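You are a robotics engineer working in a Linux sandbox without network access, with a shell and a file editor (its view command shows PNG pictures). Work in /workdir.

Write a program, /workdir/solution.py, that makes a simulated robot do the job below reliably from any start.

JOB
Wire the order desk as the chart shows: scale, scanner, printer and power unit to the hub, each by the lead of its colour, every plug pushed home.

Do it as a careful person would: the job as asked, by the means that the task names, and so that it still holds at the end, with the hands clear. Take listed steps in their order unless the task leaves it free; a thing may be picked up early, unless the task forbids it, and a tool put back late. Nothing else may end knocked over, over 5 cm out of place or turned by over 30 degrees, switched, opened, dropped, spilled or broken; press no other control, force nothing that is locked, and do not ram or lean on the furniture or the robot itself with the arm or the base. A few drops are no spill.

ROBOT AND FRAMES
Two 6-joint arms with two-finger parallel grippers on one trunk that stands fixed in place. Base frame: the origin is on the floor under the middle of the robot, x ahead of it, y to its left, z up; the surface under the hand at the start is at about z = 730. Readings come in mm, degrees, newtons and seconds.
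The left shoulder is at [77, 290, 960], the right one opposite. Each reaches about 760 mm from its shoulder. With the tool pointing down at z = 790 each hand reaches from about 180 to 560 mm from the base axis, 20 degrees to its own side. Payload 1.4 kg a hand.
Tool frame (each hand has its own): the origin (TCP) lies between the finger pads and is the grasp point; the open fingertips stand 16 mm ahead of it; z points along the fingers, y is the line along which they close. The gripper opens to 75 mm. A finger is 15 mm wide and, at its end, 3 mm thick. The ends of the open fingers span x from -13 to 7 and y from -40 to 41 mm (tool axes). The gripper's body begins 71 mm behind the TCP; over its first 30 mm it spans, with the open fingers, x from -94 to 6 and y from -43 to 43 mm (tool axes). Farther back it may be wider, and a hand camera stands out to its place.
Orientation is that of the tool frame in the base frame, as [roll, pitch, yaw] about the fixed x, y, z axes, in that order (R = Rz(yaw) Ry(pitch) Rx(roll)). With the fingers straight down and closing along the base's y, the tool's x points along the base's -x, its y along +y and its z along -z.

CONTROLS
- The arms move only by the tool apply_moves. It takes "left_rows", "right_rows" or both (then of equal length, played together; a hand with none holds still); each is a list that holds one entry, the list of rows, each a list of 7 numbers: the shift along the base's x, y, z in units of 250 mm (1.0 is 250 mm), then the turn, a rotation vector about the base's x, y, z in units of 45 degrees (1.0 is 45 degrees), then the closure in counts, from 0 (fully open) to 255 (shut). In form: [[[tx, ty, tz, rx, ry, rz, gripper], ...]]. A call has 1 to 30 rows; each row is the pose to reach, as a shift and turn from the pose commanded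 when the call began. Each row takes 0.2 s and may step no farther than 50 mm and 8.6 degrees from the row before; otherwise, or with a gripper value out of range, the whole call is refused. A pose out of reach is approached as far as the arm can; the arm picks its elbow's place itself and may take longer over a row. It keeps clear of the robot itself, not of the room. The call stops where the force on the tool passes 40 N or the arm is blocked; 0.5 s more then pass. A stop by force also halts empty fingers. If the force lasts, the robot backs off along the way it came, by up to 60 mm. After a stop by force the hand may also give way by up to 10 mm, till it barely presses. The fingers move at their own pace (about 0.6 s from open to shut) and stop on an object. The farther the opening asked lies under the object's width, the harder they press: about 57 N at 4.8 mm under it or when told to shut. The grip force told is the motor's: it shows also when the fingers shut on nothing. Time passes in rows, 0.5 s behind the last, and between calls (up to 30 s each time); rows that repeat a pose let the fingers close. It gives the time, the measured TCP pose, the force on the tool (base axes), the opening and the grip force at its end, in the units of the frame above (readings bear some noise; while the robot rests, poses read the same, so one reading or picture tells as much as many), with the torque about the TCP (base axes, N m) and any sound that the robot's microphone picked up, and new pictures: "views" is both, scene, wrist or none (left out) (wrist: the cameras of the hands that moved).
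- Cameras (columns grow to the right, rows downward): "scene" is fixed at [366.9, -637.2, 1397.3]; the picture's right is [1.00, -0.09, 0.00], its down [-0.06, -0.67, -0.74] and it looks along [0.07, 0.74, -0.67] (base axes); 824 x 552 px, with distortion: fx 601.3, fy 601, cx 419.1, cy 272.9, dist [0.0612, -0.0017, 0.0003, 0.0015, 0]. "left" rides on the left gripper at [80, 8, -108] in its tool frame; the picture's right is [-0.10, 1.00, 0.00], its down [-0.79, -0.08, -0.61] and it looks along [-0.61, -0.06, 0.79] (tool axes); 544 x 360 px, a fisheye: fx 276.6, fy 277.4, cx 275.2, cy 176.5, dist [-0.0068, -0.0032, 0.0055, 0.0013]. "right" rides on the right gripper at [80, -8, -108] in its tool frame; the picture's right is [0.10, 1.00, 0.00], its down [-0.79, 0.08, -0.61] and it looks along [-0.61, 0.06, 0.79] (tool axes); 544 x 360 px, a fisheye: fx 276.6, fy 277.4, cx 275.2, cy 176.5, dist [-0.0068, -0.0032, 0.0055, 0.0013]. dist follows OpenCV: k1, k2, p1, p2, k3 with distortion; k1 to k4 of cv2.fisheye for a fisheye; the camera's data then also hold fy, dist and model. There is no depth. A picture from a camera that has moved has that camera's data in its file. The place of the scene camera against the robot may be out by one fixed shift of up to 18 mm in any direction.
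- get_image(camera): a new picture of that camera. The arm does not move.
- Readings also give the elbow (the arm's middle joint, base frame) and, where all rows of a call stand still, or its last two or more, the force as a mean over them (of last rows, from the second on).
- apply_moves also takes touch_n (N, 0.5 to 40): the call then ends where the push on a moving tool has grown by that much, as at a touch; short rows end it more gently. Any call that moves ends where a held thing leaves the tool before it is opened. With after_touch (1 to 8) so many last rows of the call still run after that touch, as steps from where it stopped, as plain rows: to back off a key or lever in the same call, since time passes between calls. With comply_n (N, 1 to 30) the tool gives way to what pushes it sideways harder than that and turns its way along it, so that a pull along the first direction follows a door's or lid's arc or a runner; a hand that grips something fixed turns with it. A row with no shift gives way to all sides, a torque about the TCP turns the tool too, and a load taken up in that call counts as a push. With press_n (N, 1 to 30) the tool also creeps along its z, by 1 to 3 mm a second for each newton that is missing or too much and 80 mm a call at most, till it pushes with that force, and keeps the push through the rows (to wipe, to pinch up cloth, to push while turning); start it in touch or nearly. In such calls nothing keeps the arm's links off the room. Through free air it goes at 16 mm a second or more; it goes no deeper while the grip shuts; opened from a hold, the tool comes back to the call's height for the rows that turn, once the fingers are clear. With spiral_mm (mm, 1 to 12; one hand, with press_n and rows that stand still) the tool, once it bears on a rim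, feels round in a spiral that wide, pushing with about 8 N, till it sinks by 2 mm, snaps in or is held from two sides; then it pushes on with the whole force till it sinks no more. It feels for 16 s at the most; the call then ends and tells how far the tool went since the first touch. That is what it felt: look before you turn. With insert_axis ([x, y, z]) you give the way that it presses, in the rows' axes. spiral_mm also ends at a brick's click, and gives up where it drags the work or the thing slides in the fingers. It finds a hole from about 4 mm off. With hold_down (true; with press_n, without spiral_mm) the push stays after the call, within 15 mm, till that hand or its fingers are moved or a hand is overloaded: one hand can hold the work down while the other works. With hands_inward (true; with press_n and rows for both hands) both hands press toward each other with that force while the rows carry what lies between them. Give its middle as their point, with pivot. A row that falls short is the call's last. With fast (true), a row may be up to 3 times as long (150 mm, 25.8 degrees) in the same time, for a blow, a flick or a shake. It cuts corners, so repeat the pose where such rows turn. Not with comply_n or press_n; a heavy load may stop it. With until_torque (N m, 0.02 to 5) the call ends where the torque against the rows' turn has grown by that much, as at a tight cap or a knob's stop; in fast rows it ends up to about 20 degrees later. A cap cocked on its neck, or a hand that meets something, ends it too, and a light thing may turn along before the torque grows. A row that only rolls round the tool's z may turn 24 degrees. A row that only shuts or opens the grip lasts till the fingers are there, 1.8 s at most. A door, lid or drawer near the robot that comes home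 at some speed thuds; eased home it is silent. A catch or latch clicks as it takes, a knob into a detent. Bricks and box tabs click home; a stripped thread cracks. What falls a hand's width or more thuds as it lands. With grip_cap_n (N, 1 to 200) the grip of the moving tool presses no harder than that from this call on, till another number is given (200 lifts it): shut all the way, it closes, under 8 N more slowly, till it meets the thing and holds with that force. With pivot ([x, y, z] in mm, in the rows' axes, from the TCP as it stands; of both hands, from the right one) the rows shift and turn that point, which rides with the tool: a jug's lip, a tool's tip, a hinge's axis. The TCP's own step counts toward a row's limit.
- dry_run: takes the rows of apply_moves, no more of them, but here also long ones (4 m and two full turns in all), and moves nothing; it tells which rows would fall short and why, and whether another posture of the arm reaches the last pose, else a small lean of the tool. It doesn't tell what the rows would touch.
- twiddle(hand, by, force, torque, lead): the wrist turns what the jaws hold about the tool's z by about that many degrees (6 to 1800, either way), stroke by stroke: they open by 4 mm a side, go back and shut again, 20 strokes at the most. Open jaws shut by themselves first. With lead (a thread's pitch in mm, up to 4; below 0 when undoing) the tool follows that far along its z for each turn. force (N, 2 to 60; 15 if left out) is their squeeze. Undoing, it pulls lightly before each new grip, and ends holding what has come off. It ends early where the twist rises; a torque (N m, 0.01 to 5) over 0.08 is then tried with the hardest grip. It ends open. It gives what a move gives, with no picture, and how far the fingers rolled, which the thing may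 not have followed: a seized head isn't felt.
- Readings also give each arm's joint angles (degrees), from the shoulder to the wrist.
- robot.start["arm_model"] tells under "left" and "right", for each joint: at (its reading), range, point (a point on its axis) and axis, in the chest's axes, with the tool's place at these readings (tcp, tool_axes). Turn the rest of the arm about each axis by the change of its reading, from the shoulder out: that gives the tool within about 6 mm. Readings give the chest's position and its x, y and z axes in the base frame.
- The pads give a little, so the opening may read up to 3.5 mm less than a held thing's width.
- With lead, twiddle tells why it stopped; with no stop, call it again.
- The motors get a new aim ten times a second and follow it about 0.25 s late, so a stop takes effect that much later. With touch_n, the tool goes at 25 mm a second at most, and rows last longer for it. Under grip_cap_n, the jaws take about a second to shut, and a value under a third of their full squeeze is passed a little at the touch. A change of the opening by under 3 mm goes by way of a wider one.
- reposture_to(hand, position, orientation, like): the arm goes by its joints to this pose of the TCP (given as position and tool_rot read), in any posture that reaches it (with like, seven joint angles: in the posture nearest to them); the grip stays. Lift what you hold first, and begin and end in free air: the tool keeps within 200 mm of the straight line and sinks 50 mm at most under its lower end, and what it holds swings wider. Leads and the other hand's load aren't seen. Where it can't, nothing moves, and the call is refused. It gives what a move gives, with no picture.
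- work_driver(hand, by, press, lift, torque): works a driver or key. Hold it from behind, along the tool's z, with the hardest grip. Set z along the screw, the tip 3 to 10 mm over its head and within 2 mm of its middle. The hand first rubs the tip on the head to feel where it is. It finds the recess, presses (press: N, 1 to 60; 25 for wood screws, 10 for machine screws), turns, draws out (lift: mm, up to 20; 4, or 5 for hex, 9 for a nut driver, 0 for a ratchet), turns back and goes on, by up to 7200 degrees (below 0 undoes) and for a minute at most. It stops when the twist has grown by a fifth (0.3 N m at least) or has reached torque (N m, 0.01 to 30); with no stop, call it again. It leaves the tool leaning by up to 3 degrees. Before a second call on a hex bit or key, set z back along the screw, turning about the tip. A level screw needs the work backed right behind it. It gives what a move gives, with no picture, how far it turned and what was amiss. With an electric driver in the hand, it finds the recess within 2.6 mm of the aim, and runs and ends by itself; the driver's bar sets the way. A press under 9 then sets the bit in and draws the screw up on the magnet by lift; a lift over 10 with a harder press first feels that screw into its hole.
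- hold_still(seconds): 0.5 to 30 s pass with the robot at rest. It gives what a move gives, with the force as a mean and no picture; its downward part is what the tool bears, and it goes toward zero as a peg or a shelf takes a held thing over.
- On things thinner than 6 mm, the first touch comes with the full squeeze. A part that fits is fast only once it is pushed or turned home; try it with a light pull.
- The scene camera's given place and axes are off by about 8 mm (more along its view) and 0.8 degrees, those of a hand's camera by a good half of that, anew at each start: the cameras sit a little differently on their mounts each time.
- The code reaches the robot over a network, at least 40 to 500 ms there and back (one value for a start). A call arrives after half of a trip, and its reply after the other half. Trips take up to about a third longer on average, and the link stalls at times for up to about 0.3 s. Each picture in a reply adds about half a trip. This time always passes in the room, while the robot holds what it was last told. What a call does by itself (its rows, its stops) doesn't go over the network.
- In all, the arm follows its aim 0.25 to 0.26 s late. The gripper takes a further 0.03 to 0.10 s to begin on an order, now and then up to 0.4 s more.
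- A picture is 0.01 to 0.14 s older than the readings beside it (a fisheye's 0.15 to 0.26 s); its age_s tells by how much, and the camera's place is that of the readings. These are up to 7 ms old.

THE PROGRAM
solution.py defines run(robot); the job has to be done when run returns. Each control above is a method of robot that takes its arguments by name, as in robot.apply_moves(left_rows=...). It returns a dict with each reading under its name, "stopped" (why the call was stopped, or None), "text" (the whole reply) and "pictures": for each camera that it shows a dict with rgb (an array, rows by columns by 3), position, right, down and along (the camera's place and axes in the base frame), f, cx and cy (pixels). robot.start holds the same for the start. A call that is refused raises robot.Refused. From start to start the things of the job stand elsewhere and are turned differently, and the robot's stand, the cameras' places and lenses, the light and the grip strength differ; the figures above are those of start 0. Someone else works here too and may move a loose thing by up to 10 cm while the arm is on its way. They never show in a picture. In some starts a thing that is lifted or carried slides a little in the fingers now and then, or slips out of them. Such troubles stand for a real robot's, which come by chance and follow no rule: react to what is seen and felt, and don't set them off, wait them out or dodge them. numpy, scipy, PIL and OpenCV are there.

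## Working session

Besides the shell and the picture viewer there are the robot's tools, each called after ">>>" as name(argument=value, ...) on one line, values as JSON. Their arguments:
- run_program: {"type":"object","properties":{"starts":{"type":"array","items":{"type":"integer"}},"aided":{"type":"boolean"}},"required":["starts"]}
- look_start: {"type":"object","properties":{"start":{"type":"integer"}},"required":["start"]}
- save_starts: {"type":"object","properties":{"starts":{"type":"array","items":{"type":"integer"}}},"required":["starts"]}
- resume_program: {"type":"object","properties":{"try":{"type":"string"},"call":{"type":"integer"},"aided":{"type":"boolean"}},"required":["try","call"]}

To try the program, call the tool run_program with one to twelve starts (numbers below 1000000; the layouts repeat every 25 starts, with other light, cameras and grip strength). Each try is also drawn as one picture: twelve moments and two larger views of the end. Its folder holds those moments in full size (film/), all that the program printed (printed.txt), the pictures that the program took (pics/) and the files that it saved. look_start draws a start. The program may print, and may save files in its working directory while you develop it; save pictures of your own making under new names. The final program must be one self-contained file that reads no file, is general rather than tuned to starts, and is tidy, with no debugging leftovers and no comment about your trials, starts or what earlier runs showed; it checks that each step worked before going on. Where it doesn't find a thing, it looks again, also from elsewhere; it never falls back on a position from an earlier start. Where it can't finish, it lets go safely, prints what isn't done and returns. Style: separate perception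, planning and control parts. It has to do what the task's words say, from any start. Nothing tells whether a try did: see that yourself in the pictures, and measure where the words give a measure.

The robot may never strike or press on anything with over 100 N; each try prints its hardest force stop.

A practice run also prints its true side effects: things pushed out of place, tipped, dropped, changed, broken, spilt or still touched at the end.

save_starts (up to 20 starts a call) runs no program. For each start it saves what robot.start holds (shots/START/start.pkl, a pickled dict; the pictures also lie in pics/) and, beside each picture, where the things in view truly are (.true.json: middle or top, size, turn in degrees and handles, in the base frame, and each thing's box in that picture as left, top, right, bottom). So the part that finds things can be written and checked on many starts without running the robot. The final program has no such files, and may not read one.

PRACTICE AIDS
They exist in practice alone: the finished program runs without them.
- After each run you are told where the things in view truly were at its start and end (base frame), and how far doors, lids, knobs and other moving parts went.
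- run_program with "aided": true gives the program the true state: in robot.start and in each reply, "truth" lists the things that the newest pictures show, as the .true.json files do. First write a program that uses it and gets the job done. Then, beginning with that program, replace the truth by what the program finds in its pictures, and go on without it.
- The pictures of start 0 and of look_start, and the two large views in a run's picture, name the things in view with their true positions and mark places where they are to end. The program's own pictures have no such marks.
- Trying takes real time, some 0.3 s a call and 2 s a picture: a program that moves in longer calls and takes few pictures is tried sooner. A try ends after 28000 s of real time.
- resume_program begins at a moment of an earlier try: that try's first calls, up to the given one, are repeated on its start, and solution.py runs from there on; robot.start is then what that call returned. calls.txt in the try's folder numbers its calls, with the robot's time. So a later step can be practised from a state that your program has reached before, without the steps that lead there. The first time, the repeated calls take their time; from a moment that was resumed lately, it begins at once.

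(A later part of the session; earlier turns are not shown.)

```bash
cd /workdir && cat src/a*.py src/b*.py src/c*.py src/d*.py
```

```text
"""Wires the order desk: four leads, eight plugs, each pushed home in the socket of its colour.

The arms' readings are off by degrees, so every fine measure is taken from a hand camera: the print
on the devices' fronts tells where the camera is, and a plug's outline tells where the plug is.
Units are mm and degrees. The file has four parts: models, perception, planning and control.
"""
import base64
import itertools
import zlib
from collections import Counter
from dataclasses import dataclass, replace
from functools import lru_cache

import cv2
import numpy as np
from scipy import ndimage
from scipy.spatial.transform import Rotation


# ======================================================================================
# Geometry
# ======================================================================================

def turn(vector):
    """Rotation matrix of a rotation vector in degrees."""
    return cv2.Rodrigues(np.radians(np.asarray(vector, float)))[0]


def turn_vector(matrix):
    return Rotation.from_matrix(matrix).as_rotvec(degrees=True)


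def heading(yaw, pitch=0.0, roll=0.0):
    """Axes of a thing whose x points along yaw, raised by pitch."""
    return turn([0, 0, yaw]) @ turn([0, -pitch, 0]) @ turn([roll, 0, 0])


def yaw_of(vector):
    return float(np.degrees(np.arctan2(vector[1], vector[0])))


def wrap(angle):
    return (angle + 180.0) % 360.0 - 180.0


def unit(vector):
    return vector / (np.linalg.norm(vector, axis=-1, keepdims=True) + 1e-12)


def pitch_of(vector):
    return float(np.degrees(np.arctan2(vector[2], np.hypot(vector[0], vector[1]))))


class Pose:
    """A rigid frame: its axes R (columns) and its origin p."""

    def __init__(self, R=None, p=(0.0, 0.0, 0.0)):
        self.R = np.eye(3) if R is None else np.asarray(R, float)
        self.p = np.asarray(p, float)

    def __matmul__(self, other):
        return Pose(self.R @ other.R, self.R @ other.p + self.p)

    @property
    def inv(self):
        return Pose(self.R.T, -self.R.T @ self.p)

    def out(self, points):
        """Points of this frame, in the outer one."""
        return np.asarray(points, float) @ self.R.T + self.p

    def into(self, points):
        return (np.asarray(points, float) - self.p) @ self.R

    def shifted(self, by):
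        return Pose(self.R, self.p + by)

    def nudged(self, step, about=None):
        """Turned by step[:3] about a point (the origin if none), then shifted by step[3:]."""
        about = self.p if about is None else about
        R = turn(step[:3])
        return Pose(R @ self.R, about + R @ (self.p - about) + step[3:])

    def step_to(self, other):
        return np.r_[turn_vector(other.R @ self.R.T), other.p - self.p]


def between(start, end, most_mm, most_degrees):
    """Poses in even steps from start (left out) to end."""
    step = start.step_to(end)
    count = int(max(1, np.ceil(np.linalg.norm(step[3:]) / most_mm), np.ceil(np.linalg.norm(step[:3]) / most_degrees)))
    return [start.nudged(step * (k + 1) / count) for k in range(count)]


# ======================================================================================
# The print on each front (words, socket mouths, colour strips): a picture with four levels
# of ink, PRINT_GRAIN mm to the pixel, four pixels to the byte, compressed.
# ======================================================================================

PRINT = {
    "hub": """
eNrtmjFv20YUx9+xEQmIQJ0hMWoL1S0ZkiHWVzh5iIcsLmAZSAzUGdxBNiAuHZSisi7fgC0qFWgWD3bRyEC9aJCCWPRHuCyZOUgB6i4ZGEBUIbLv
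jrSiNrFhAlFSNPwDguTH44/v3r33aFEHkOqTFlk7+5RZI6sXjcwc9QG2nzCAMsACQDy4hIbr7N+D9dYTRpxwHweWgdiF4Gh4ETsXBkwPQxtIwKDO
oR1Bwr56wSKTFyQt6QEAPT2yjTAcwxI4jPStMPSl+XoJB+7jhyvoa2kNSvHMrIbDTX/HAy1EtiCeshbwfBrKqwnk4LEwYjfWPcMvOQzZnHgZy1fT
dEIXZ8NuQwVu4VlEuirVg3lGbTJENznU3djv3WIF6l9ZHJyI7WdUfCgjHcMFypEt3TDVFcE59HTfEnIyNdpa00YbkYfH0ncGW6AfCqh7MfsYp9eF
LCc9V7HdaJKUQdcQkJNsF9lGZO+Sril0jyK7ikHUXNKJ/EaHduUHc12ANYzZNYyxvDYZ7Cu2mLAfxuynnTfsDtQohogyh327oEZXlb3+kyLhecU9
KB/H7PoqaJKt2VXF7k/YZzHp1mRMJmycesdkh7y9OMWmga3iAnnElr9mEZv6TLF1HrGDhlo0ynXPeE0quJbtpWn2cQXge/NRk+/RxprWJ2fZ5mNk
UbeQ/TDHJzmovcJ3g5fjPFEUOthxjfDQR1s7V5ywe+tDHFQzmo0f9mjoa8Ev8foshlz5XSkOoWo8j9gwHyi/Tbui2KNS5DemJea3J9lmY8LGHJRs
rfnoV5sebKEnPK4eS9SiRBpDVRu0z6zLkk1HAZuO96AEhr+h2NrpG78baiW0P9lTO495MrDOKtp0ZZ5g8gdQJSMvttKip2ooZNM5iP4YfV2xSThh
d+URMsTqc3herqUR+b2KiSTzm4zWe6wKTsTeQrbMb+vgiC+x6fzG4Zi9yJZDJ2sJptA8ErI6l36LOGeP0Yx12cVpU1aT1RNlvcV2Vy1ew6MFXHkf
2Bs21rJk1ydsbFgYKZcE2JBoo6SddQ6nYdnmYGOIp5iIKkSNrX4aQAFj3QHdLYSBFjclyUaehXHyoDDtN4aU4zXrjIbhsoCoLrGXyT4osNxM8RBy
Xtwdhyo797GTYnIUp9hx7bSBTthb8gwccA2uYxtu4RyvxZn8B8AO9lmMk30N9P2o/5cx5+6vqm6eKZWgFLXNjDzBxopagAeg74EuLr6NyLvAxbeP
VKlSpUqV6mOqFGkm7FakmbCjf5q0D8wuXX6W55jPZWdLe29/G22oxVlnlzKfz74BX7zNjkezS5nPZ/N3GN8TGwcSPiv25Nj7Z2dg8jggZX8A9izX
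cpY5+O7amWHNz7JXzbTH/nfuDbO8p83yXpwqVapUqf7vCv+p1JyaU3Nq/uTMqVKlen9fTi8+fCV+TKGeT5BkaD3ePnKevozeDPWjq8ETsa3ox+Fz
tTTNNkUSNOk1e9L7cx2qxGy12SDe3nJJaT4U2Lxtuhm2qIKzzWDehvtMbeq5B78HsM3JEzBG8ndrM0wC1/tg8u986lp23dchq4fCPHR1uZPDGZPg
jtzQ45ljMMJA59m74TgBG+NoPH+9lhO9ol/ZYPk7TZe+8MyXQyCjo+VxbhAYg2e0D4bvrAi64TsJ2S/xVH6s9XOP+W2Qu206lD0DzaVNj/Jd065R
HPSqgOzHboElYmsDH3RW1fqbP9tV0L05KBfYMR4xXriULdHG7iYHw6UrYm5DUJ6MLRxbZ1ufjZymqJLDYRZuWafjCXszDDYZ/jWH7JWThGxD5IaK
3SoO2uapp9j7YJwYLwSF/GbQpRH7ZG6FJ2K7GGuyi2y5XWaEjrazcLOCUUV2E9lL1AbFpuh0MrbmQY5B/g6yseYckYf253BzAdSGmB/FHFvCw3MR
W9C7JzTBWhJfVl5+hW+RPYA6sjt5uJGVbDe7LEzME37Gdgt3E+UJ1Fs+fFPWxAM4uAcFToudBbihl/aAHGwTYbwca4MtU67L3DKm+OtekqLPYRnv
7hP3KhR8WGTGwdoVuEpaWP87Q2Ak/I30+hnZY7PEaWl/+YmaVZnJfYk4VV0+ho83p1zHV8aOuvtk1+ICi2ypPrr+BhHUJCs=
""",
    "scanner": """
eNrt17FO20AcBvDvLmBLeCgDXWqJzB2KX+HagdlD0qEMLB4IUskahiT3CB4gXTvA0HTIwpAM8b3CPYKHLBVDOxjJRoqvdw4gYYMrdSmV8pcsRf45
d5c7K/cd8IJrs/Xwcbuq3fwCIN/wZjyeYSssqVA5A1XMVWqJ5qKkUVtI2IqRg6wFLynpHO4C9jWHpWWQVtRK4XyRoFpnnYqSFM392Ci5OqnqErtk
pfEue0L3yJVRKt2qztHH1KglHf7EdyMyM2pLVz6hYrQ06vzoVpSmRF3nRpu3k7isdkKztmBavfOD0mRFcGN7gSbXOmCkNFliJEInhiu1Rmb8lTVy
JByjc9PRozoeX2CLwQpJiADoYF3r+v9r06/TTt1rTjhlzysF+PNqAWHNoAD/b7W+5fpR1f+i+tn4w0yua10vpl6pR/VrrS9P13X/v9peXQTYeLjl
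4/UqjXdVWFxOiBMQ1tGPeSojIjebAIkmCVFKx8gYgjWkgMWFWlKlTDCkmZXY2cfUJG4htXKbR+99fWtpNIGv0+AUwxQiplJIm+tIqMPlYKU6ZOpz
QJRimFA5jG0+BRpxoSQDPLOTzPoYTKk8vmrw/oNCXBZKkj2cfqay02vw6PzMTjaLyOmq0Ct68NjpLg2DdxYf/kzsfFJEXdJNjNo3XdZzPoTB1j4f
tP1GLlYx2cpMy04ueM8a8cAasZ7u9+bwLmLPm0ZvheyRMQ/Id6M0to0Shr7LETTPXHmELg+g29AqiTmt0Bhze0GmJ4x8PYKndXin02Im9xNy+2mh
98eLQM9LoJ8YtFtU6gNCEZ31GuXhDtDagcW24TBvkhEfb+/X17osLblZ3I1/9879BgPJ2RI=
""",
    "power": """
eNrt1j1OwzAUB/C/g5IgeciEhGBoB+bmCuYGDGSBgRmWnqDUR+hAb1AGsrAwFKR+HCFwgg5hgIkhSClDjR1Qa9dGTJWg6pviXxzn2fl4Bv5IkIse
SAfBYZqmfK7Bx5CFE0RPQohsrnH3LFP6mIy6bK6XCHKpNJNHi2HvQUpbC6BvqZcDA6e2tiydfGlka2jp97iRnYMcoTY2tC/z9QrUuK4YIii8Ek1T
m93TjMySIQzdF4KhLaamktsXYE90gHN92X21fgk2sTbhH7n0+sSBHiPc1m2gbusBsGtrveq+HDIDfxXqvps7M/cs3DN2r84PK7mJfxaRMOJto7/r
OsWO/Rk3GBmVwB1IT6uQIx6KGVBC1t/FH0NwmrcZBpC1WqumPGAxkxU2zLRxZdWG1Bh0rL+ASuVJVtP/PZRXBTriMTOVyMxo1oCpcv8g79Va0pir
TUffUAbVi7wXppKq/TCBkW9Ytdv6JNDM6fOx2mbpkwjElL7eqGv0dEl6RRK1ffBX/BA/AcZRUqs=
""",
    "printer": """
eNrt2L9O20AcB/DvXZvccEMYwgCIsrZIhCdodUxdM8QM7RtQqWHo0j/A9Q3cIWLtkAV3yEIlUwnCI5g38BCqKlVbBg8GFP96tqGtZA843eC+Upwo
0ucu/t2dFf0Am7I4QJs5aNacWUfdWDHSPJZENDAvXYEFLJbDnAU3Z5chi8WB49SeD3pVfmRkWGg+8UmVklA8FUsOp2NHhvWrs+5aLI4+nYP/rKDY
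ZOkkFgNKwH9UYvLUF0feHnhSiYmxL0bpvVVj7MKvXkk2QRJPxbZ9OQ1r+fLgmaeqVTLBUnZw3IolgYxFetaq7ZJmdrodc8g79lFnY2OTpkFZziyz
zDLL/ofZ2Njc4n8J1zmzzLK7xWzubGqdtHlyldk2mJN3UBicWqfWXlczpX2aYaIeAXPsC7lglLiSEi3Ua8hdoskqUTCkb0UmLgbBS6DFiSKkF3kx
PJN6G3JMlOwQnZi3IpOuCA17wEcsBj9nhw23Hkm9o2RQnzR33BpLVFcXmWbtLWCRBTgEj7AlNXyp3x6LwIyzau4iRqPYnV0wI12xLfAQLanwTug3
oThGxhBBFlnaWnv8D1sxzDcsypmCuTaOC4wnLlZydpD/SJdHUn32czb21iYouTd0E5WxUT0tyXpsKhlK9WolZ0Tv6bKs8cZeBBkbD0PwXxRKIi3V
5tLTjPU21ojisgXnYc48BT7eUNLtKsPk7nVJJiIq3Sf9hykL0xFG6YosKKk3731PWct8GbOS2eaAvtlci9zNJjZPNSUCoTfZ5R9mFrRk3djHdE/+
ZZqHQu+DrhbAzPWkyOr9urvca8/nbJSNsy8NGwYp++p9MNfiAtQ8Ty17fj4b6wPzGnspW802F9Gpj4WS1v96D7NO5z5UytpmHIUmwwzmFTqY2+i1
O6i7t/yZ8xvnOpY+
""",
    "scale": """
eNrt2b1u01AUB/D/dUks1UMZqERTqJ+g8RNALwydGQgS7cDShSLoytLEvIEZ6FCWDGmluIIuGVDVxDyCF5gzpJVIJWAwkpPWPhynsCDRuupFFHpP
pMi5cn459+NcyzGg438M4fv3+b2CZd9vysK984sGUSphkqwRkVuLlIjksejO8YGsxSrEA+rBorAUUBM7bRWiXEkwQSGmE2DnrQIxhZXA7ndhxRBD
NaKZwlmPYB3B+LQtFfQaYynm7sZZqkbviatiHDnNqjjKRLNeUiV2RDsTrXrJUyOK4d3PmThTL9WVjGNiHG59GYnNZSWimYxlFWgmKAdpS4VoHZm0
Ru85x1p/O1ZSMxEv7lrIYiCLAwXiIXXtr3C6ViIIoq9k73GdLuzISngZieG5i0YQDeCEsCIzNrjLwUgsVE6Jk3bmyYpEgeV7/OLdvDBqdOiU+HrW
zP8Jse+fGFta1KIWtahFLf5VcTw7ra5StLMrZqRFLV4MUf0K13uPFrV44cRLead5rjt2HTouUkycsxi0qEUtalGHjssSV35tmJSnnvL7KHU8gzxB
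vWWKpjDFLds9EfRwC0so+k1ANFGSmM0v2hTZh7HVTwNq1GQVMIeJSSkCtLmKB4BFXhCdSXTbNdl55C6JWAQui1Y4Zb+sCZIsZp231/a+vTuTKKtt
lFf4uy1B70ciHFwxyN09FgtiP1zFbKHYd3OLu7AXQxaN/TDrdQ9lYOwg/CHC2HRnUV5efB3mFF903mFifuihNfah+4xnIvW4i+bHLouv7vMZ5hqL
M42ZYl6RBizK6Qgt82P0LJv9wVPu+/4ei6P/YGbmWbR7N0VecSBZBM9syzqMMxHVNz9/aPTE+7kxEm/kFl2s8mDy2LXsYZYdN70FVg5YtLNxNHpG
+BRONJtXdCRuo/qQ2ciRVc5xXNqP3HIHnfaxaDWMjV2Um4+N/KLTj+3NGNEqnGDNtfaq5jBt8/HGYr/BGfuVHV7h0+sLOUWusCKFReqi8RzjK+Qa
xFW4t4TSdrrg84iWfM8Jcd144If5V3kBqHAHr/LS4eWyII93Cm4tZE9r70BkH4vrnuINatxXLRZ9qXoXvaYvJH8yvgNGwuBZ
""",
}


# ======================================================================================
# Models of the things
# ======================================================================================

DESK_Z = 730.0
SOCKET_HEIGHT = 40.0
STRIP_HEIGHT = 22.5
PRINT_GRAIN = 0.5
PRINT_TOP, PRINT_BOTTOM = 66.0, 4.0


class Front:
    """A device's front, in the frame of the body that it belongs to (y to the left, z up).

    Hub, scanner and power unit are screwed down in one line and make up one body, the bank.
    `rows` are the lines of print (first, last, height) besides the sockets' own words and strips.
    """

    def __init__(self, name, body, left, right, sockets, rows):
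        self.name, self.body, self.left, self.right, self.sockets = name, body, left, right, sockets
        self.pale = body != "bank"
        packed = np.frombuffer(zlib.decompress(base64.b64decode(PRINT[name])), np.uint8)
        levels = np.stack([packed >> shift & 3 for shift in (6, 4, 2, 0)], 1)
        self.ink = levels.reshape(-1, round((left - right) / PRINT_GRAIN)).astype(np.float32) / 3
        self.outline = np.array([(u, v) for u in np.linspace(left, right, 5) for v in (PRINT_BOTTOM, PRINT_TOP)])
        patches = []
        for middle in sockets.values():
            patches += [(middle + side, STRIP_HEIGHT, 7, 6.5) for side in (-14, 14)]
            patches += [(middle + side, 58.5, 7, 6.5) for side in (-13, -4.5, 4.5, 13)]
            patches += [(middle, SOCKET_HEIGHT, 10, 8)]
        for first, last, height in rows:
            patches += [(u, height, 7, 6.5) for u in np.linspace(first, last, int(abs(last - first) / 9) + 2)]
        self.patches = np.array(patches, float)


FRONTS = {front.name: front for front in (
    Front("hub", "bank", 92, -92, {"red": 69.0, "yellow": 23.0, "blue": -23.0, "white": -69.0}, [(45, -45, 10.5)]),
    Front("scanner", "bank", 171, 111, {"red": 141.0}, [(163, 119, 10.5)]),
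    Front("power", "bank", -119, -163, {"white": -141.0}, [(-134, -148, 10.5)]),
    Front("printer", "printer", 22, -88, {"blue": 0.0}, [(-10, -77, 10.5)]),
    Front("scale", "scale", 142, -22, {"yellow": 0.0}, [(102, 25, 11), (136, 72, 30), (136, 72, 54)]),
)}
BODIES = {"bank": FRONTS["hub"], "printer": FRONTS["printer"], "scale": FRONTS["scale"]}


def box(low, high):
    return np.array([(x, y, z) for x in (low[0], high[0]) for y in (low[1], high[1]) for z in (low[2], high[2])], float)


# The devices as boxes (lowest and highest corner) in the frame of their body.
BOXES = {
    "bank": [((0, -95, 0), (135, 95, 68)), ((0, 111, 0), (90, 171, 68)), ((0, -164, 0), (90, -118, 68)),
             ((1, 114, 140), (68, 168, 188)), ((45, 128, 68), (80, 154, 150))],
    "printer": [((0, -157, 0), (150, 23, 85)), ((15, -157, 85), (150, 23, 128))],
    "scale": [((0, -28, 0), (190, 152, 75))],
}


class Shape:
    """A kind of plug. Its frame lies in the shoulder of its body; x points along the metal tip."""

    BOOT = 10.0

    def __init__(self, name, length, width, height, tip, tip_width, round_body=False):
        self.name, self.length, self.width, self.height = name, length, width, height
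        self.tip, self.tip_width, self.round = tip, tip_width, round_body
        angles = np.radians(np.arange(0, 360, 15) + 7.5)
        circle = np.stack([np.cos(angles), np.sin(angles)], 1)
        bevel = 1.0
        corner = np.array([width, height]) / 2 - bevel
        rim = circle * (width / 2 - bevel) if round_body else np.sign(circle) * corner
        self.body = np.vstack([self._ring(x, rim + circle * bevel * grow) for x, grow in
                               ((0, 0.3), (-0.3, 0.75), (-bevel, 1), (bevel - length, 1), (0.3 - length, 0.75), (-length, 0.3))])
        self.boot = np.vstack([self._ring(-length, circle * 4.0), self._ring(-length - self.BOOT, circle * 3.0)])
        self.tail = np.vstack([self._ring(-length - self.BOOT - x, circle * 2.3) for x in (0, 8)])

    @staticmethod
    def _ring(x, points):
        return np.column_stack([np.full(len(points), float(x)), points])


USB_A = Shape("USB-A", 27.0, 16.2, 9.2, 10, 12)
USB_C = Shape("USB-C", 26.7, 13.3, 8.3, 7, 8.3)
JACK = Shape("jack", 28.3, 11.55, 11.55, 14, 3.5, round_body=True)
BARREL = Shape("barrel", 28.5, 11.9, 11.9, 10, 5.5, round_body=True)
NETWORK = Shape("network", 27.0, 14.25, 11.1, 14, 11.7)

# The chart: for each lead, its two sockets from left to right, with the plug that each takes.
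WIRING = {
    "red": (("scanner", JACK), ("hub", USB_A)),
    "white": (("hub", BARREL), ("power", BARREL)),
    "yellow": (("scale", USB_C), ("hub", USB_A)),
    "blue": (("hub", NETWORK), ("printer", NETWORK)),
}


@dataclass(frozen=True)
class Port:
    device: str
    colour: str
    shape: Shape

    def __str__(self):
        return f"the {self.colour} lead's plug in the {self.device}"


PORTS = [Port(device, colour, shape) for colour, ends in WIRING.items() for device, shape in ends]
MATE = {port: other for port in PORTS for other in PORTS if other.colour == port.colour and other != port}
SCALE_PORT = Port("scale", "yellow", USB_C)

# A lead's length between its boots.
LEAD_LENGTH = {"red": 250.0, "white": 250.0, "yellow": 340.0, "blue": 340.0}

# A socket's mouth stands out of its front by so much, and a plug that is home rests against it.
RIM = 0.8

# A finger's corners in the tool frame, y counted outward from its pad.
FINGER = np.array([(6, 0, 16), (6, 2.4, 16), (-4.5, 0, 16), (-4.5, 2.4, 16), (6, 7.5, -10), (6, 0, -10),
                   (6, 24.5, -49), (6, 25.5, -68), (6, 0, -68), (-45, 0, -40), (-45, 20, -60), (-18, 0, -3)], float)
FINGER_PIECES = ((0, 1, 2, 3, 4, 5, 11), (4, 5, 6, 7, 8, 9, 10, 11))


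def hand_points(gap):
    """Points on the edges of the fingers, of the gripper's plate and of the camera, in the tool frame."""
    half = gap / 2
    edges = [[(6, half + 25, -66), (6, half + 7, -10), (6, half + 2.4, 16), (-5, half + 2.4, 16), (-40, half + 14, -22),
              (-60, half + 22, -36), (-96, 36, -48), (-96, 0, -48)],
             [(-96, 0, -70), (-96, 42, -70), (3, 42, -70), (3, 42, -83), (-96, 42, -83), (-96, 0, -100)],
             [(75, 22, -100), (105, 22, -112), (90, 22, -138)], [(105, 22, -112), (105, 0, -112)]]
    points = np.vstack([np.linspace(a, b, int(np.linalg.norm(np.subtract(a, b)) / 8) + 2)
                        for edge in edges for a, b in zip(edge, edge[1:])])
    return np.vstack([points, points * [1, -1, 1]])


class Linkage:
    """An arm's kinematics, and its joints as springs with friction. Poses are as read."""

    JOINTS = [0, 1, 3, 4, 5, 6]
    STIFFNESS = np.radians([80.0, 80.0, 80.0, 10.0, 10.0, 10.0]) * 1000
    DEAD_BAND = np.array([0.18, 0.43, 0.30, 0.33, 0.24, 0.24])
    WRIST_RADIUS = 30.0

    def __init__(self, start, side):
        model, chest = start["arm_model"][side], np.array(start["chest position"])
        self.at = np.array(model["at"])[self.JOINTS]
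        self.range = np.array(model["range"], float)[self.JOINTS]
        self.points = np.array(model["point"])[self.JOINTS] + chest
        self.axes = unit(np.array(model["axis"], float)[self.JOINTS])
        self.rest = Pose(Rotation.from_matrix(np.array(model["tool_axes"]).T).as_matrix(), model["tcp"] + chest)

    def chain(self, angles):
        """The tool's pose, and each joint's axis and point, at these angles."""
        link, axes, points = Pose(), [], []
        for axis, point, angle in zip(self.axes, self.points, angles - self.at):
            axes.append(link.R @ axis)
            points.append(link.out(point))
            link = link @ Pose().nudged(np.r_[axis * angle, 0, 0, 0], point)
        return link @ self.rest, np.array(axes), np.array(points)

    def pose(self, angles):
        return self.chain(angles)[0]

    def solve(self, pose, angles):
        """Joint angles for a pose, starting from near ones."""
        for _ in range(30):
            tool, axes, points = self.chain(angles)
            jacobian = np.vstack([axes.T, np.radians(np.cross(axes, tool.p - points)).T])
            step = np.linalg.solve(jacobian.T @ jacobian + 1e-4 * np.eye(6), jacobian.T @ tool.step_to(pose))
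            angles = angles + step * min(1.0, 25 / (np.abs(step).max() + 1e-9))
            if np.abs(step).max() < 0.002:
                break
        return angles

    def wrist_points(self, angles):
        """Middles of the balls that hold the wrist's motors."""
        tool, axes, points = self.chain(angles)
        return np.vstack([np.linspace(tool.out([-44, 0, -115]), points[3], 6), points[4] + np.outer([-10, 15], axes[4])])

    def wind_up(self, angles, force, point):
        """How far the joints' aims must lead their angles for the tool to exert a force at a point."""
        _, axes, points = self.chain(angles)
        return np.cross(axes, point - points) @ force / self.STIFFNESS


# ======================================================================================
# Perception: cameras
# ======================================================================================

class Lens:
    """Fisheye projection of a hand camera, with the ray of every pixel."""

    def __init__(self, picture):
        self.f = np.array([picture["f"], picture["fy"]])
        self.c = np.array([picture["cx"], picture["cy"]])
        self.k = np.asarray(picture["dist"], float)
        self.height, self.width = picture["rgb"].shape[:2]
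        grid = np.stack(np.meshgrid(np.arange(self.width), np.arange(self.height)), -1)
        self.rays = self.ray(grid)
        self.usable = np.linalg.norm(grid - self.c, axis=-1) < 0.535 * self.width

    def _stretch(self, angle):
        a = angle * angle
        return 1 + a * (self.k[0] + a * (self.k[1] + a * (self.k[2] + a * self.k[3])))

    def pixel(self, points):
        radius = np.hypot(points[..., 0], points[..., 1]) + 1e-9
        angle = np.minimum(np.arctan2(radius, points[..., 2]), 1.7)
        return points[..., :2] * (angle * self._stretch(angle) / radius)[..., None] * self.f + self.c

    def ray(self, pixels):
        flat = (np.asarray(pixels, float) - self.c) / self.f
        radius = np.linalg.norm(flat, axis=-1) + 1e-9
        angle = radius
        for _ in range(5):
            angle = radius / self._stretch(angle)
        return np.concatenate([flat * (np.sin(angle) / radius)[..., None], np.cos(angle)[..., None]], -1)

    def holds(self, pixels, margin=0.0):
        return ((pixels[..., 0] >= margin) & (pixels[..., 0] <= self.width - 1 - margin)
                & (pixels[..., 1] >= margin) & (pixels[..., 1] <= self.height - 1 - margin)
                & (np.linalg.norm(pixels - self.c, axis=-1) < 0.535 * self.width - margin))


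def read_tool(reply, side):
    R = Rotation.from_euler("xyz", reply[side + "_tool_rot"], degrees=True).as_matrix()
    return Pose(R, reply[side + "_position"])


def read_camera(picture):
    axes = np.array([picture["right"], picture["down"], picture["along"]], float).T
    return Pose(Rotation.from_matrix(axes).as_matrix(), picture["position"])


class View:
    """One picture of a hand camera. `camera` is the best estimate of where it truly was."""

    def __init__(self, lens, picture, tool, gap):
        self.lens = lens
        self.rgb = picture["rgb"].astype(np.float32)
        self.read = read_camera(picture)
        self.camera = self.read
        self.tool = tool
        self.gap = gap
        self.located = False
        self.spread = None
        self.good = {}
        self.hidden = self.covered = np.zeros(self.rgb.shape[:2], bool)
        self.bright = self.rgb.max(2)
        self.dark = 255.0 - self.rgb.min(2)

    def pixel(self, points):
        return self.lens.pixel(self.camera.into(points))

    def on_level(self, pixels, z):
        rays = self.lens.ray(pixels) @ self.camera.R.T
        return self.camera.p + rays * ((z - self.camera.p[2]) / np.minimum(rays[..., 2], -1e-3))[..., None]


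def sample(image, pixels, outside=0.0):
    """Bilinear values of an image at an array of pixels."""
    grid = np.ascontiguousarray(pixels, np.float32)
    grid = grid.reshape(-1, grid.shape[-2], 2)
    values = cv2.remap(image, grid, None, cv2.INTER_LINEAR, borderValue=outside)
    return values.reshape(pixels.shape[:-1] + image.shape[2:])


# ======================================================================================
# Perception: the devices' fronts, and the camera's place from them
# ======================================================================================

def front_pose(place):
    """Frame of a front at (x, y, yaw): x into the device, y to the left, z up from the desk."""
    return Pose(heading(place[2]), [place[0], place[1], DESK_Z])


def on_front(spots):
    """(left, up) on a front as points of its frame."""
    spots = np.asarray(spots, float)
    return np.concatenate([np.zeros(spots.shape[:-1] + (1,)), spots], -1)


def draw_front(view, front, pose, margin):
    """The front's print as the camera would see it, in a window of the picture: (ink, corner)."""
    outline = view.pixel(pose.out(on_front(front.outline)))
    low = np.maximum(np.floor(outline.min(0)) - margin, 0).astype(int)
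    high = np.minimum(np.ceil(outline.max(0)) + margin, [view.lens.width, view.lens.height]).astype(int)
    eye = pose.inv @ view.camera
    if np.any(high - low < 8) or eye.p[0] > -20:
        return None, low
    rays = view.lens.rays[low[1]:high[1], low[0]:high[0]] @ eye.R.T
    spots = eye.p[1:] + rays[..., 1:] * (-eye.p[0] / np.maximum(rays[..., 0], 1e-3))[..., None]
    sight = np.array([0.0, np.clip(eye.p[1], front.right, front.left), SOCKET_HEIGHT]) - eye.p
    reach = np.linalg.norm(sight)
    slant = np.sqrt(1 - np.minimum((sight[1:] / reach) ** 2, 0.95))
    blur = 0.5 * reach / view.lens.f[0] / slant / PRINT_GRAIN
    ink = cv2.GaussianBlur(np.pad(front.ink, 8), (0, 0), blur[0], sigmaY=blur[1])
    drawn = sample(ink, (np.array([front.left, PRINT_TOP]) - spots) / PRINT_GRAIN + 7.5)
    return cv2.GaussianBlur(drawn, (0, 0), 0.7), low


def likeness_maps(view, front, pose, reach):
    """For each patch of the print in sight: its spot, its expected pixel, its correlation by shift."""
    drawn, corner = draw_front(view, front, pose, 8)
    if drawn is None:
        return []
    seen = view.dark if front.pale else view.bright
    seen = cv2.copyMakeBorder(seen, reach, reach, reach, reach, cv2.BORDER_REPLICATE)
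    middles, halves = front.patches[:, :2], front.patches[:, 2:]
    corners = middles[:, None] + halves[:, None] * np.array([[-1, -1], [-1, 1], [1, 1], [1, -1]])
    corners = view.pixel(pose.out(on_front(corners)))
    expected = view.pixel(pose.out(on_front(middles)))
    sizes = np.maximum(np.round(0.5 * (np.abs(corners - expected[:, None]).max(1)
                                       + np.abs(corners - expected[:, None]).mean(1))), 4).astype(int)
    across = np.linalg.norm(corners[:, 0] - corners[:, 3], axis=1) / (2 * halves[:, 0])
    maps = []
    for spot, pixel, half, scale in zip(middles, expected, sizes, across):
        low, high = np.round(pixel).astype(int) - half, np.round(pixel).astype(int) + half + 1
        if scale < 0.4 or not view.lens.holds(pixel, half.max() + 1) or np.any(low < corner):
            continue
        patch = drawn[low[1] - corner[1]:high[1] - corner[1], low[0] - corner[0]:high[0] - corner[0]]
        if patch.shape != tuple((high - low)[::-1]) or patch.std() < 0.02:
            continue
        if view.covered[low[1]:high[1], low[0]:high[0]].mean() > (0.03 if reach < 6 else 0.8):
            continue
        window = seen[low[1]:high[1] + 2 * reach, low[0]:high[0] + 2 * reach]
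        maps.append((spot, pixel, cv2.matchTemplate(window, patch, cv2.TM_CCOEFF_NORMED)))
    return maps


def fine_peak(likeness, row, column):
    """Sub-pixel offset of a correlation peak and the square root of its weight, or None."""
    if not (0 < row < len(likeness) - 1 and 0 < column < len(likeness) - 1):
        return None
    n = likeness[row - 1:row + 2, column - 1:column + 2].astype(float)
    if n[1, 1] < n.max():
        return None
    slope = np.array([n[1, 2] - n[1, 0], n[2, 1] - n[0, 1]]) / 2
    mixed = (n[0, 2] + n[2, 0] - n[0, 0] - n[2, 2]) / 4
    bend = np.array([[2 * n[1, 1] - n[1, 0] - n[1, 2], mixed], [mixed, 2 * n[1, 1] - n[0, 1] - n[2, 1]]])
    sharpness, axes = np.linalg.eigh(bend)
    sharpness = np.maximum(sharpness, 1e-4)
    offset = axes @ np.clip(axes.T @ slope / sharpness, -0.8, 0.8)
    noise = np.sqrt(0.15 ** 2 + 0.05 * (1.01 - n[1, 1]) / sharpness)
    return offset, axes.T / noise[:, None]


def match_front(view, front, pose, reach):
    """Patches of the print found within `reach` pixels of their place: (spots, pixels, weights)."""
    maps = likeness_maps(view, front, pose, reach)
    if not maps:
        return None
    slack, middle = reach, np.array([reach, reach])
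    if reach >= 6:
        slack = 4
        votes = sum(np.maximum(ndimage.maximum_filter(m, 5) - 0.5, 0) ** 2 for _, _, m in maps)
        middle = np.array(np.unravel_index(np.argmax(cv2.GaussianBlur(votes, (0, 0), 1.0)), votes.shape))
    low = np.maximum(middle - slack, 0)
    found = []
    for spot, pixel, likeness in maps:
        near = likeness[low[0]:middle[0] + slack + 1, low[1]:middle[1] + slack + 1]
        row, column = low + np.unravel_index(np.argmax(near), near.shape)
        peak = fine_peak(likeness, row, column) if likeness[row, column] > 0.72 else None
        if peak is not None:
            found.append((spot, pixel + peak[0] + [column - reach, row - reach], peak[1]))
    if len(found) < (4 if reach >= 6 else 2):
        return None
    return tuple(np.array(column) for column in zip(*found))


def least_squares(residuals, start, information, mean, rounds=6, scale=2.0):
    """Gauss-Newton with a Gaussian prior and Cauchy weights on groups of residuals (rows)."""
    x = np.array(start, float)
    for _ in range(rounds):
        r = residuals(x)
        weight = 1 / np.sqrt(1 + (r ** 2).sum(1, keepdims=True) / scale ** 2)
        J = np.stack([((residuals(x + 0.01 * e) - r) * weight).ravel() / 0.01 for e in np.eye(len(x))], 1)
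        total = J.T @ J + information
        step = np.linalg.solve(total, information @ (mean - x) - J.T @ (r * weight).ravel())
        x += step
        if np.abs(step).max() < 0.01:
            break
    return x, np.linalg.inv(total)
```

```bash
cd /workdir && cat src/e*.py src/f*.py src/g*.py
```

```text
# ======================================================================================
# Perception: the hand in its own camera
# ======================================================================================

def fill_hull(canvas, pixels, value=1):
    hull = cv2.convexHull(np.round(pixels * 16).astype(np.int32))
    cv2.fillConvexPoly(canvas, hull, value, cv2.LINE_8, 4)


def draw_plug(canvas, view, shape, pose):
    for points in (np.vstack([shape.body, (shape.tip, 0, 0)]), np.vstack([shape.boot, shape.tail])):
        fill_hull(canvas, view.pixel(pose.out(points)))


def finger_points(gap, sign):
    return FINGER * [1, sign, 1] + [0, sign * gap / 2, 0]


def draw_fingers(lens, mount, gap, zoom=1):
    """The fingers' silhouette for a camera that sits at `mount` in the tool frame."""
    canvas = np.zeros((lens.height * zoom, lens.width * zoom), np.uint8)
    for sign in (-1, 1):
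        pixels = (lens.pixel(mount.into(finger_points(gap, sign))) + 0.5) * zoom - 0.5
        for piece in FINGER_PIECES:
            fill_hull(canvas, pixels[list(piece)])
    return canvas


def hidden_by_hand(lens, mount, gap):
    canvas = draw_fingers(lens, mount, gap)
    reach = max(gap / 2 + 24, 44)
    body = np.array([(x, y, z) for y in np.linspace(-reach, reach, 7) for x, z in ((6, -67), (-30, -130))], float)
    fill_hull(canvas, lens.pixel(mount.into(body)))
    return (cv2.dilate(canvas, np.ones((3, 3), np.uint8)) > 0) | ~lens.usable


def fit_mount(view, nominal):
    """Where the camera truly sits on the hand, from a picture of the fingertips against the desk."""
    mount, lens = nominal, view.lens
    tips = np.array([[6, sign * (view.gap / 2 + 1.2), 12] for sign in (-1, 1)])
    for reach in (26, 4, 3):
        drawn = cv2.resize(draw_fingers(lens, mount, view.gap, 4).astype(np.float32),
                           (lens.width, lens.height), interpolation=cv2.INTER_AREA)
        drawn = cv2.GaussianBlur(1 - drawn, (0, 0), 0.8)
        pixels = lens.pixel(mount.into(tips))
        for pixel in pixels:
            x, y = np.round(pixel).astype(int)
            window = view.bright[y - 14 - reach:y + 15 + reach, x - 12 - reach:x + 13 + reach]
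            likeness = cv2.matchTemplate(window, drawn[y - 14:y + 15, x - 12:x + 13], cv2.TM_CCOEFF_NORMED)
            row, column = np.unravel_index(np.argmax(likeness), likeness.shape)
            peak = fine_peak(likeness, row, column) if likeness.max() > 0.75 else None
            if peak is None:
                return None
            pixel += peak[0] + [column - reach, row - reach]
        step, _ = least_squares(lambda x: (lens.pixel(nominal.nudged(x).into(tips)) - pixels) / 0.3,
                                nominal.step_to(mount), np.diag(1 / np.repeat([0.3, 4.0], 3) ** 2), np.zeros(6),
                                rounds=12, scale=10.0 if reach > 6 else 2.0)
        mount = nominal.nudged(step)
    return mount


# ======================================================================================
# Perception: the map of the desk
# ======================================================================================

def tints(view):
    """For each colour of lead, a picture of how strongly a pixel shows it (about 0 to 1)."""
    if not hasattr(view, "tints"):
        rays = view.lens.rays[::6, ::6] @ view.camera.R.T
        reach = (DESK_Z - view.camera.p[2]) / np.minimum(rays[..., 2], -1e-3)
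        ground = view.camera.p + rays * reach[..., None]
        on_desk = ((ground[..., 0] > 230) & (ground[..., 0] < 480) & (np.abs(ground[..., 1]) < 380)
                   & ~view.hidden[::6, ::6])
        coarse = view.rgb[::6, ::6]
        grey = np.median(coarse[on_desk if on_desk.sum() > 100 else view.lens.usable[::6, ::6]], axis=0)
        r, g, b = np.moveaxis(view.rgb / grey, -1, 0)
        floor = np.maximum(np.maximum(r, g), b) + 0.15
        view.balanced = view.rgb / grey
        view.tints = {"red": (r - np.maximum(g, b) - np.abs(g - b)) / floor,
                      "yellow": (np.minimum(r, g) - b - 0.5 * np.abs(r - g)) / floor,
                      "blue": (b - r - 0.5 * np.maximum(g - b, 0)) / floor,
                      "white": np.minimum(np.minimum(r, g), b) - 1.0}
    return view.tints


def strip_blobs(view, colour):
    """Pixels of the flat blobs of a colour that may be a socket's strip."""
    mask = ((tints(view)[colour] > 0.25) & ~view.hidden).astype(np.uint8)
    _, _, stats, centres = cv2.connectedComponentsWithStats(mask)
    return [centre for (_, _, w, h, area), centre in zip(stats[1:], centres[1:])
            if 20 < area < 1500 and 9 < w < 90 and w > 1.2 * h and area > 0.3 * w * h]


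def guess_front(view, front):
    """Likely places of a front, best first, from the strips of its colours and the print round them."""
    seen = view.dark if front.pale else view.bright
    seen = cv2.GaussianBlur(seen, (0, 0), 0.7)
    ink = np.minimum(seen - cv2.blur(cv2.erode(seen, np.ones((15, 15))), (15, 15)), 50) * ~view.hidden
    grain, slack = 1.25, 3
    wanted = cv2.resize(front.ink, None, fx=PRINT_GRAIN / grain, fy=PRINT_GRAIN / grain, interpolation=cv2.INTER_AREA)
    wanted = cv2.GaussianBlur(wanted, (0, 0), 0.8)
    lefts = front.left - grain * (np.arange(-slack, wanted.shape[1] + slack) + 0.5)
    ups = PRINT_TOP - grain * (np.arange(-slack, wanted.shape[0] + slack) + 0.5)
    spots = on_front(np.stack(np.meshgrid(lefts, ups), -1))
    guesses = []
    for colour, left in front.sockets.items():
        for pixel in strip_blobs(view, colour) if colour != "white" else ():
            best = (0.0, None)
            for lift in (np.arange(-4, 5, 2) if view.located else np.arange(-24, 25, 3)):
                strip = view.on_level(pixel, DESK_Z + STRIP_HEIGHT + lift)
                if not (350 < strip[0] < 720 and abs(strip[1]) < 520):
                    continue
                for yaw in (np.arange(-36, 37, 4) if front.pale else np.arange(-9, 10, 3)):
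                    R = heading(yaw)
                    pose = Pose(R, strip - R @ [0, left, STRIP_HEIGHT])
                    likeness = cv2.matchTemplate(sample(ink, view.pixel(pose.out(spots))), wanted, cv2.TM_CCOEFF_NORMED)
                    if likeness.max() > best[0]:
                        best = (likeness.max(), np.array([pose.p[0], pose.p[1], yaw]))
            if best[0] > 0.4:
                guesses.append(best)
    return [place for _, place in sorted(guesses, key=lambda guess: -guess[0])]


class Desk:
    """The fronts' places (x, y, yaw) with their joint covariance, refined by every picture."""

    def __init__(self):
        self.names = []
        self.places = np.zeros((0, 3))
        self.covariance = np.zeros((0, 0))
        self.seated = set()

    def copy(self):
        other = Desk()
        other.seated = self.seated
        other.names, other.places, other.covariance = list(self.names), self.places.copy(), self.covariance.copy()
        return other

    def pose(self, name):
        return front_pose(self.places[self.names.index(name)])

    def knows(self, port):
        return FRONTS[port.device].body in self.names

    def socket(self, port):
        """Frame of a socket's mouth, x pointing into it; also the pose of a plug that is home in it."""
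        front = FRONTS[port.device]
        return self.pose(front.body) @ Pose(None, [-RIM, front.sockets[port.colour], SOCKET_HEIGHT])

    def clearance(self, points):
        """The least distance from points to the devices; below zero within one."""
        least = np.inf
        for name in self.names:
            local = self.pose(name).into(points)
            for low, high in BOXES[name]:
                beyond = np.maximum(low - local, local - high)
                least = min(least, (np.linalg.norm(np.maximum(beyond, 0), axis=1) + np.minimum(beyond.max(1), 0)).min())
        return least

    def mask_seated(self, view):
        canvas = np.zeros(view.hidden.shape, np.uint8)
        for port in filter(self.knows, self.seated):
            draw_plug(canvas, view, port.shape, self.socket(port))
        view.covered = view.hidden | (canvas > 0)

    def boxes(self):
        """The corners of each box of the known devices."""
        return [self.pose(name).out(box(*corners)) for name in self.names for corners in BOXES[name]]

    def add(self, name, place):
        self.names.append(name)
        self.places = np.vstack([self.places, place])
        self.covariance = np.pad(self.covariance, (0, 3))
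        self.covariance[-3:, -3:] = np.diag([15.0, 15.0, 5.0]) ** 2

    def forget(self, name):
        index = self.names.index(name)
        keep = np.arange(len(self.covariance)) // 3 != index
        self.covariance = self.covariance[np.ix_(keep, keep)]
        self.places = np.delete(self.places, index, 0)
        del self.names[index]

    def loosen(self, name, shift, swing):
        """Allows for a device having slid a little. The bank is screwed down."""
        if name != "bank":
            index = 3 * self.names.index(name) + np.arange(3)
            self.covariance[index, index] += np.array([shift, shift, swing]) ** 2

    def locate(self, view, doubt):
        """Moves view.camera to where the print says it was; `doubt` is its (degrees, mm) beforehand."""
        if not self.names:
            return False
        guess, pivot = view.camera, view.tool.p
        size = 6 + self.places.size
        information = np.zeros((size, size))
        information[:6, :6] = np.diag(1 / np.repeat(doubt, 3) ** 2)
        information[6:, 6:] = np.linalg.inv(self.covariance + np.diag(np.tile([0.05, 0.05, 0.02], len(self.names)) ** 2))
        mean = np.r_[np.zeros(6), self.places.ravel()]
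        x, covariance, matches = mean, None, {}

        def misses(x, name):
            spots, pixels, weights = matches[name]
            index = 6 + 3 * self.names.index(FRONTS[name].body)
            points = guess.nudged(x[:6], pivot).into(front_pose(x[index:index + 3]).out(on_front(spots)))
            return np.einsum("nij,nj->ni", weights, view.lens.pixel(points) - pixels)

        for reach in (26 if doubt[0] > 1.0 else 12, 8, 3, 2):
            view.camera = guess.nudged(x[:6], pivot)
            self.mask_seated(view)
            places = dict(zip(self.names, x[6:].reshape(-1, 3)))
            matches = {name: match_front(view, front, front_pose(places[front.body]), reach)
                       for name, front in FRONTS.items() if front.body in places}
            matches = {name: match for name, match in matches.items() if match is not None}
            if sum(len(match[0]) for match in matches.values()) < 5:
                view.camera = guess
                return False
            for scale in ((30.0, 8.0, 3.0) if reach > 6 else (2.0,)):
                x, covariance = least_squares(lambda x: np.vstack([misses(x, name) for name in matches]),
                                              x, information, mean, 3, scale)
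        good = {name: int((np.linalg.norm(misses(x, name), axis=1) < 3).sum()) for name in matches}
        if sum(good.values()) < 7:
            view.camera = guess
            return False
        view.camera, view.spread, view.located = guess.nudged(x[:6], pivot), covariance[:6, :6], True
        view.good = good
        self.places, self.covariance = x[6:].reshape(-1, 3), covariance[6:, 6:]
        return True

    def discover(self, view, doubt):
        """Adds the fronts that a picture shows and the map lacks, or has at a place that they have left."""
        for name, front in BODIES.items():
            if name in self.names and (name == "bank" or not view.located or view.good.get(name, 0) >= 4):
                continue
            for place in guess_front(view, front)[:2]:
                trial, before = self.copy(), dict(vars(view))
                if name in trial.names:
                    trial.forget(name)
                trial.add(name, place)
                if trial.locate(view, (1.1, 3.0) if view.located else doubt) \
                        and view.good.get(front.name, 0) >= min(0.65 * len(front.patches), 10 if front.pale else 16):
                    vars(self).update(vars(trial))
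                    break
                vars(view).update(before)


# ======================================================================================
# Perception: plugs
# ======================================================================================

def contrast(view, colour):
    """A picture in which a lead of this colour is brighter than anything round it."""
    tints(view)
    r, g, b = np.moveaxis(view.balanced, -1, 0)
    mixes = {"red": lambda: r - (g + b) / 2, "yellow": lambda: (r + g) / 2 - b,
             "blue": lambda: b - r, "white": lambda: np.minimum(np.minimum(r, g), b)}
    return np.ascontiguousarray(mixes[colour](), np.float32)


def outline(view, shape, pose, count=56):
    """Points of the body's silhouette: (points in the plug's frame, their pixels, outward normals)."""
    pixels = view.pixel(pose.out(shape.body))
    ring = cv2.convexHull(pixels.astype(np.float32), returnPoints=False).ravel()
    ring = np.r_[ring, ring[0]]
    run = np.r_[0, np.cumsum(np.linalg.norm(np.diff(pixels[ring], axis=0), axis=1))]
    at = (np.arange(count) + 0.5) * run[-1] / count
    points = np.stack([np.interp(at, run, axis) for axis in shape.body[ring].T], 1)
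    ahead, behind = (np.stack([np.interp((at + d) % run[-1], run, axis) for axis in pixels[ring].T], 1) for d in (1, -1))
    normals = unit(ahead - behind)[:, ::-1] * [1, -1]
    pixels = view.pixel(pose.out(points))
    normals *= np.sign(((pixels - pixels.mean(0)) * normals).sum())
    boot = cv2.convexHull(view.pixel(pose.out(np.vstack([shape.boot, shape.tail]))).astype(np.float32))
    free = np.array([cv2.pointPolygonTest(boot, (float(x), float(y)), True) < -1.5 for x, y in pixels + normals])
    return points[free], pixels[free], normals[free]


def find_edges(view, image, shape, pose, reach, held):
    """Where the silhouette is seen: (points in the plug's frame, seen pixels, normals), and the share seen."""
    points, pixels, normals = outline(view, shape, pose)
    usable = view.lens.holds(pixels, reach + 2)
    if not held:
        usable &= sample(view.hidden.astype(np.float32), pixels[None])[0] == 0
    points, pixels, normals = points[usable], pixels[usable], normals[usable]
    if len(points) < 8:
        return None, 0.0
    steps = np.arange(-reach - 2, reach + 2.01, 0.25)
    along = normals[:, ::-1] * [1, -1]
    profiles = sum(sample(image, pixels[:, None] + normals[:, None] * steps[:, None] + along[:, None] * side)
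                   for side in (-1, 0, 1)) / 3
    fall = -ndimage.gaussian_filter1d(profiles, 3.0, axis=1, order=1)[:, 7:-7] * 4
    steps = steps[7:-7]
    best = np.argmax(fall * np.exp(-0.5 * (steps / (1.2 * reach)) ** 2), axis=1)
    rows = np.arange(len(best))
    for _ in range(4):
        best = np.clip(best, 1, len(steps) - 2)
        best += np.argmax(np.stack([fall[rows, best + d] for d in (-1, 0, 1)]), 0) - 1
    inner = (best > 0) & (best < len(steps) - 1)
    best = np.clip(best, 1, len(steps) - 2)
    before, peak, after = (fall[rows, best + d] for d in (-1, 0, 1))
    offsets = steps[best] + 0.125 * np.clip((after - before) / np.maximum(2 * peak - before - after, 1e-9), -1, 1)
    strong = inner & (peak > max(0.12 * np.percentile(peak, 75), 0.02))
    return (points[strong], (pixels + normals * offsets[:, None])[strong], normals[strong]), len(points)


def fit_plug(view, colour, shape, guess, doubt, reaches, held=False):
    """Fits a plug's pose to its silhouette in a picture.

    `doubt` is the spread of the guess in the plug's own axes: three turns about the middle of its
    body, three shifts. Blur may swell the silhouette a little. Returns the pose and the share of
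    the silhouette that agrees with it.
    """
    middle = np.array([-shape.length * (0.63 if held else 0.5), 0, 0])
    image = contrast(view, colour)
    information = np.diag(1 / np.r_[doubt, 0.4 if held else 0.1] ** 2)
    x, share = np.zeros(7), 0.0

    def posed(x):
        return guess @ Pose().nudged(x[:6], middle)

    def misses(x):
        points, pixels, normals = edges
        return (((view.pixel(posed(x).out(points)) - pixels) * normals).sum(1)[:, None] + x[6]) / 0.5

    for reach in reaches:
        edges, count = find_edges(view, image, shape, posed(x), reach, held)
        if edges is None or not len(edges[0]):
            return guess, 0.0
        x, _ = least_squares(misses, x, information, np.zeros(7), 4, 0.7 * reach)
        share = (np.abs(misses(x)) < 1.6).sum() / count
    return posed(x), float(share)
```

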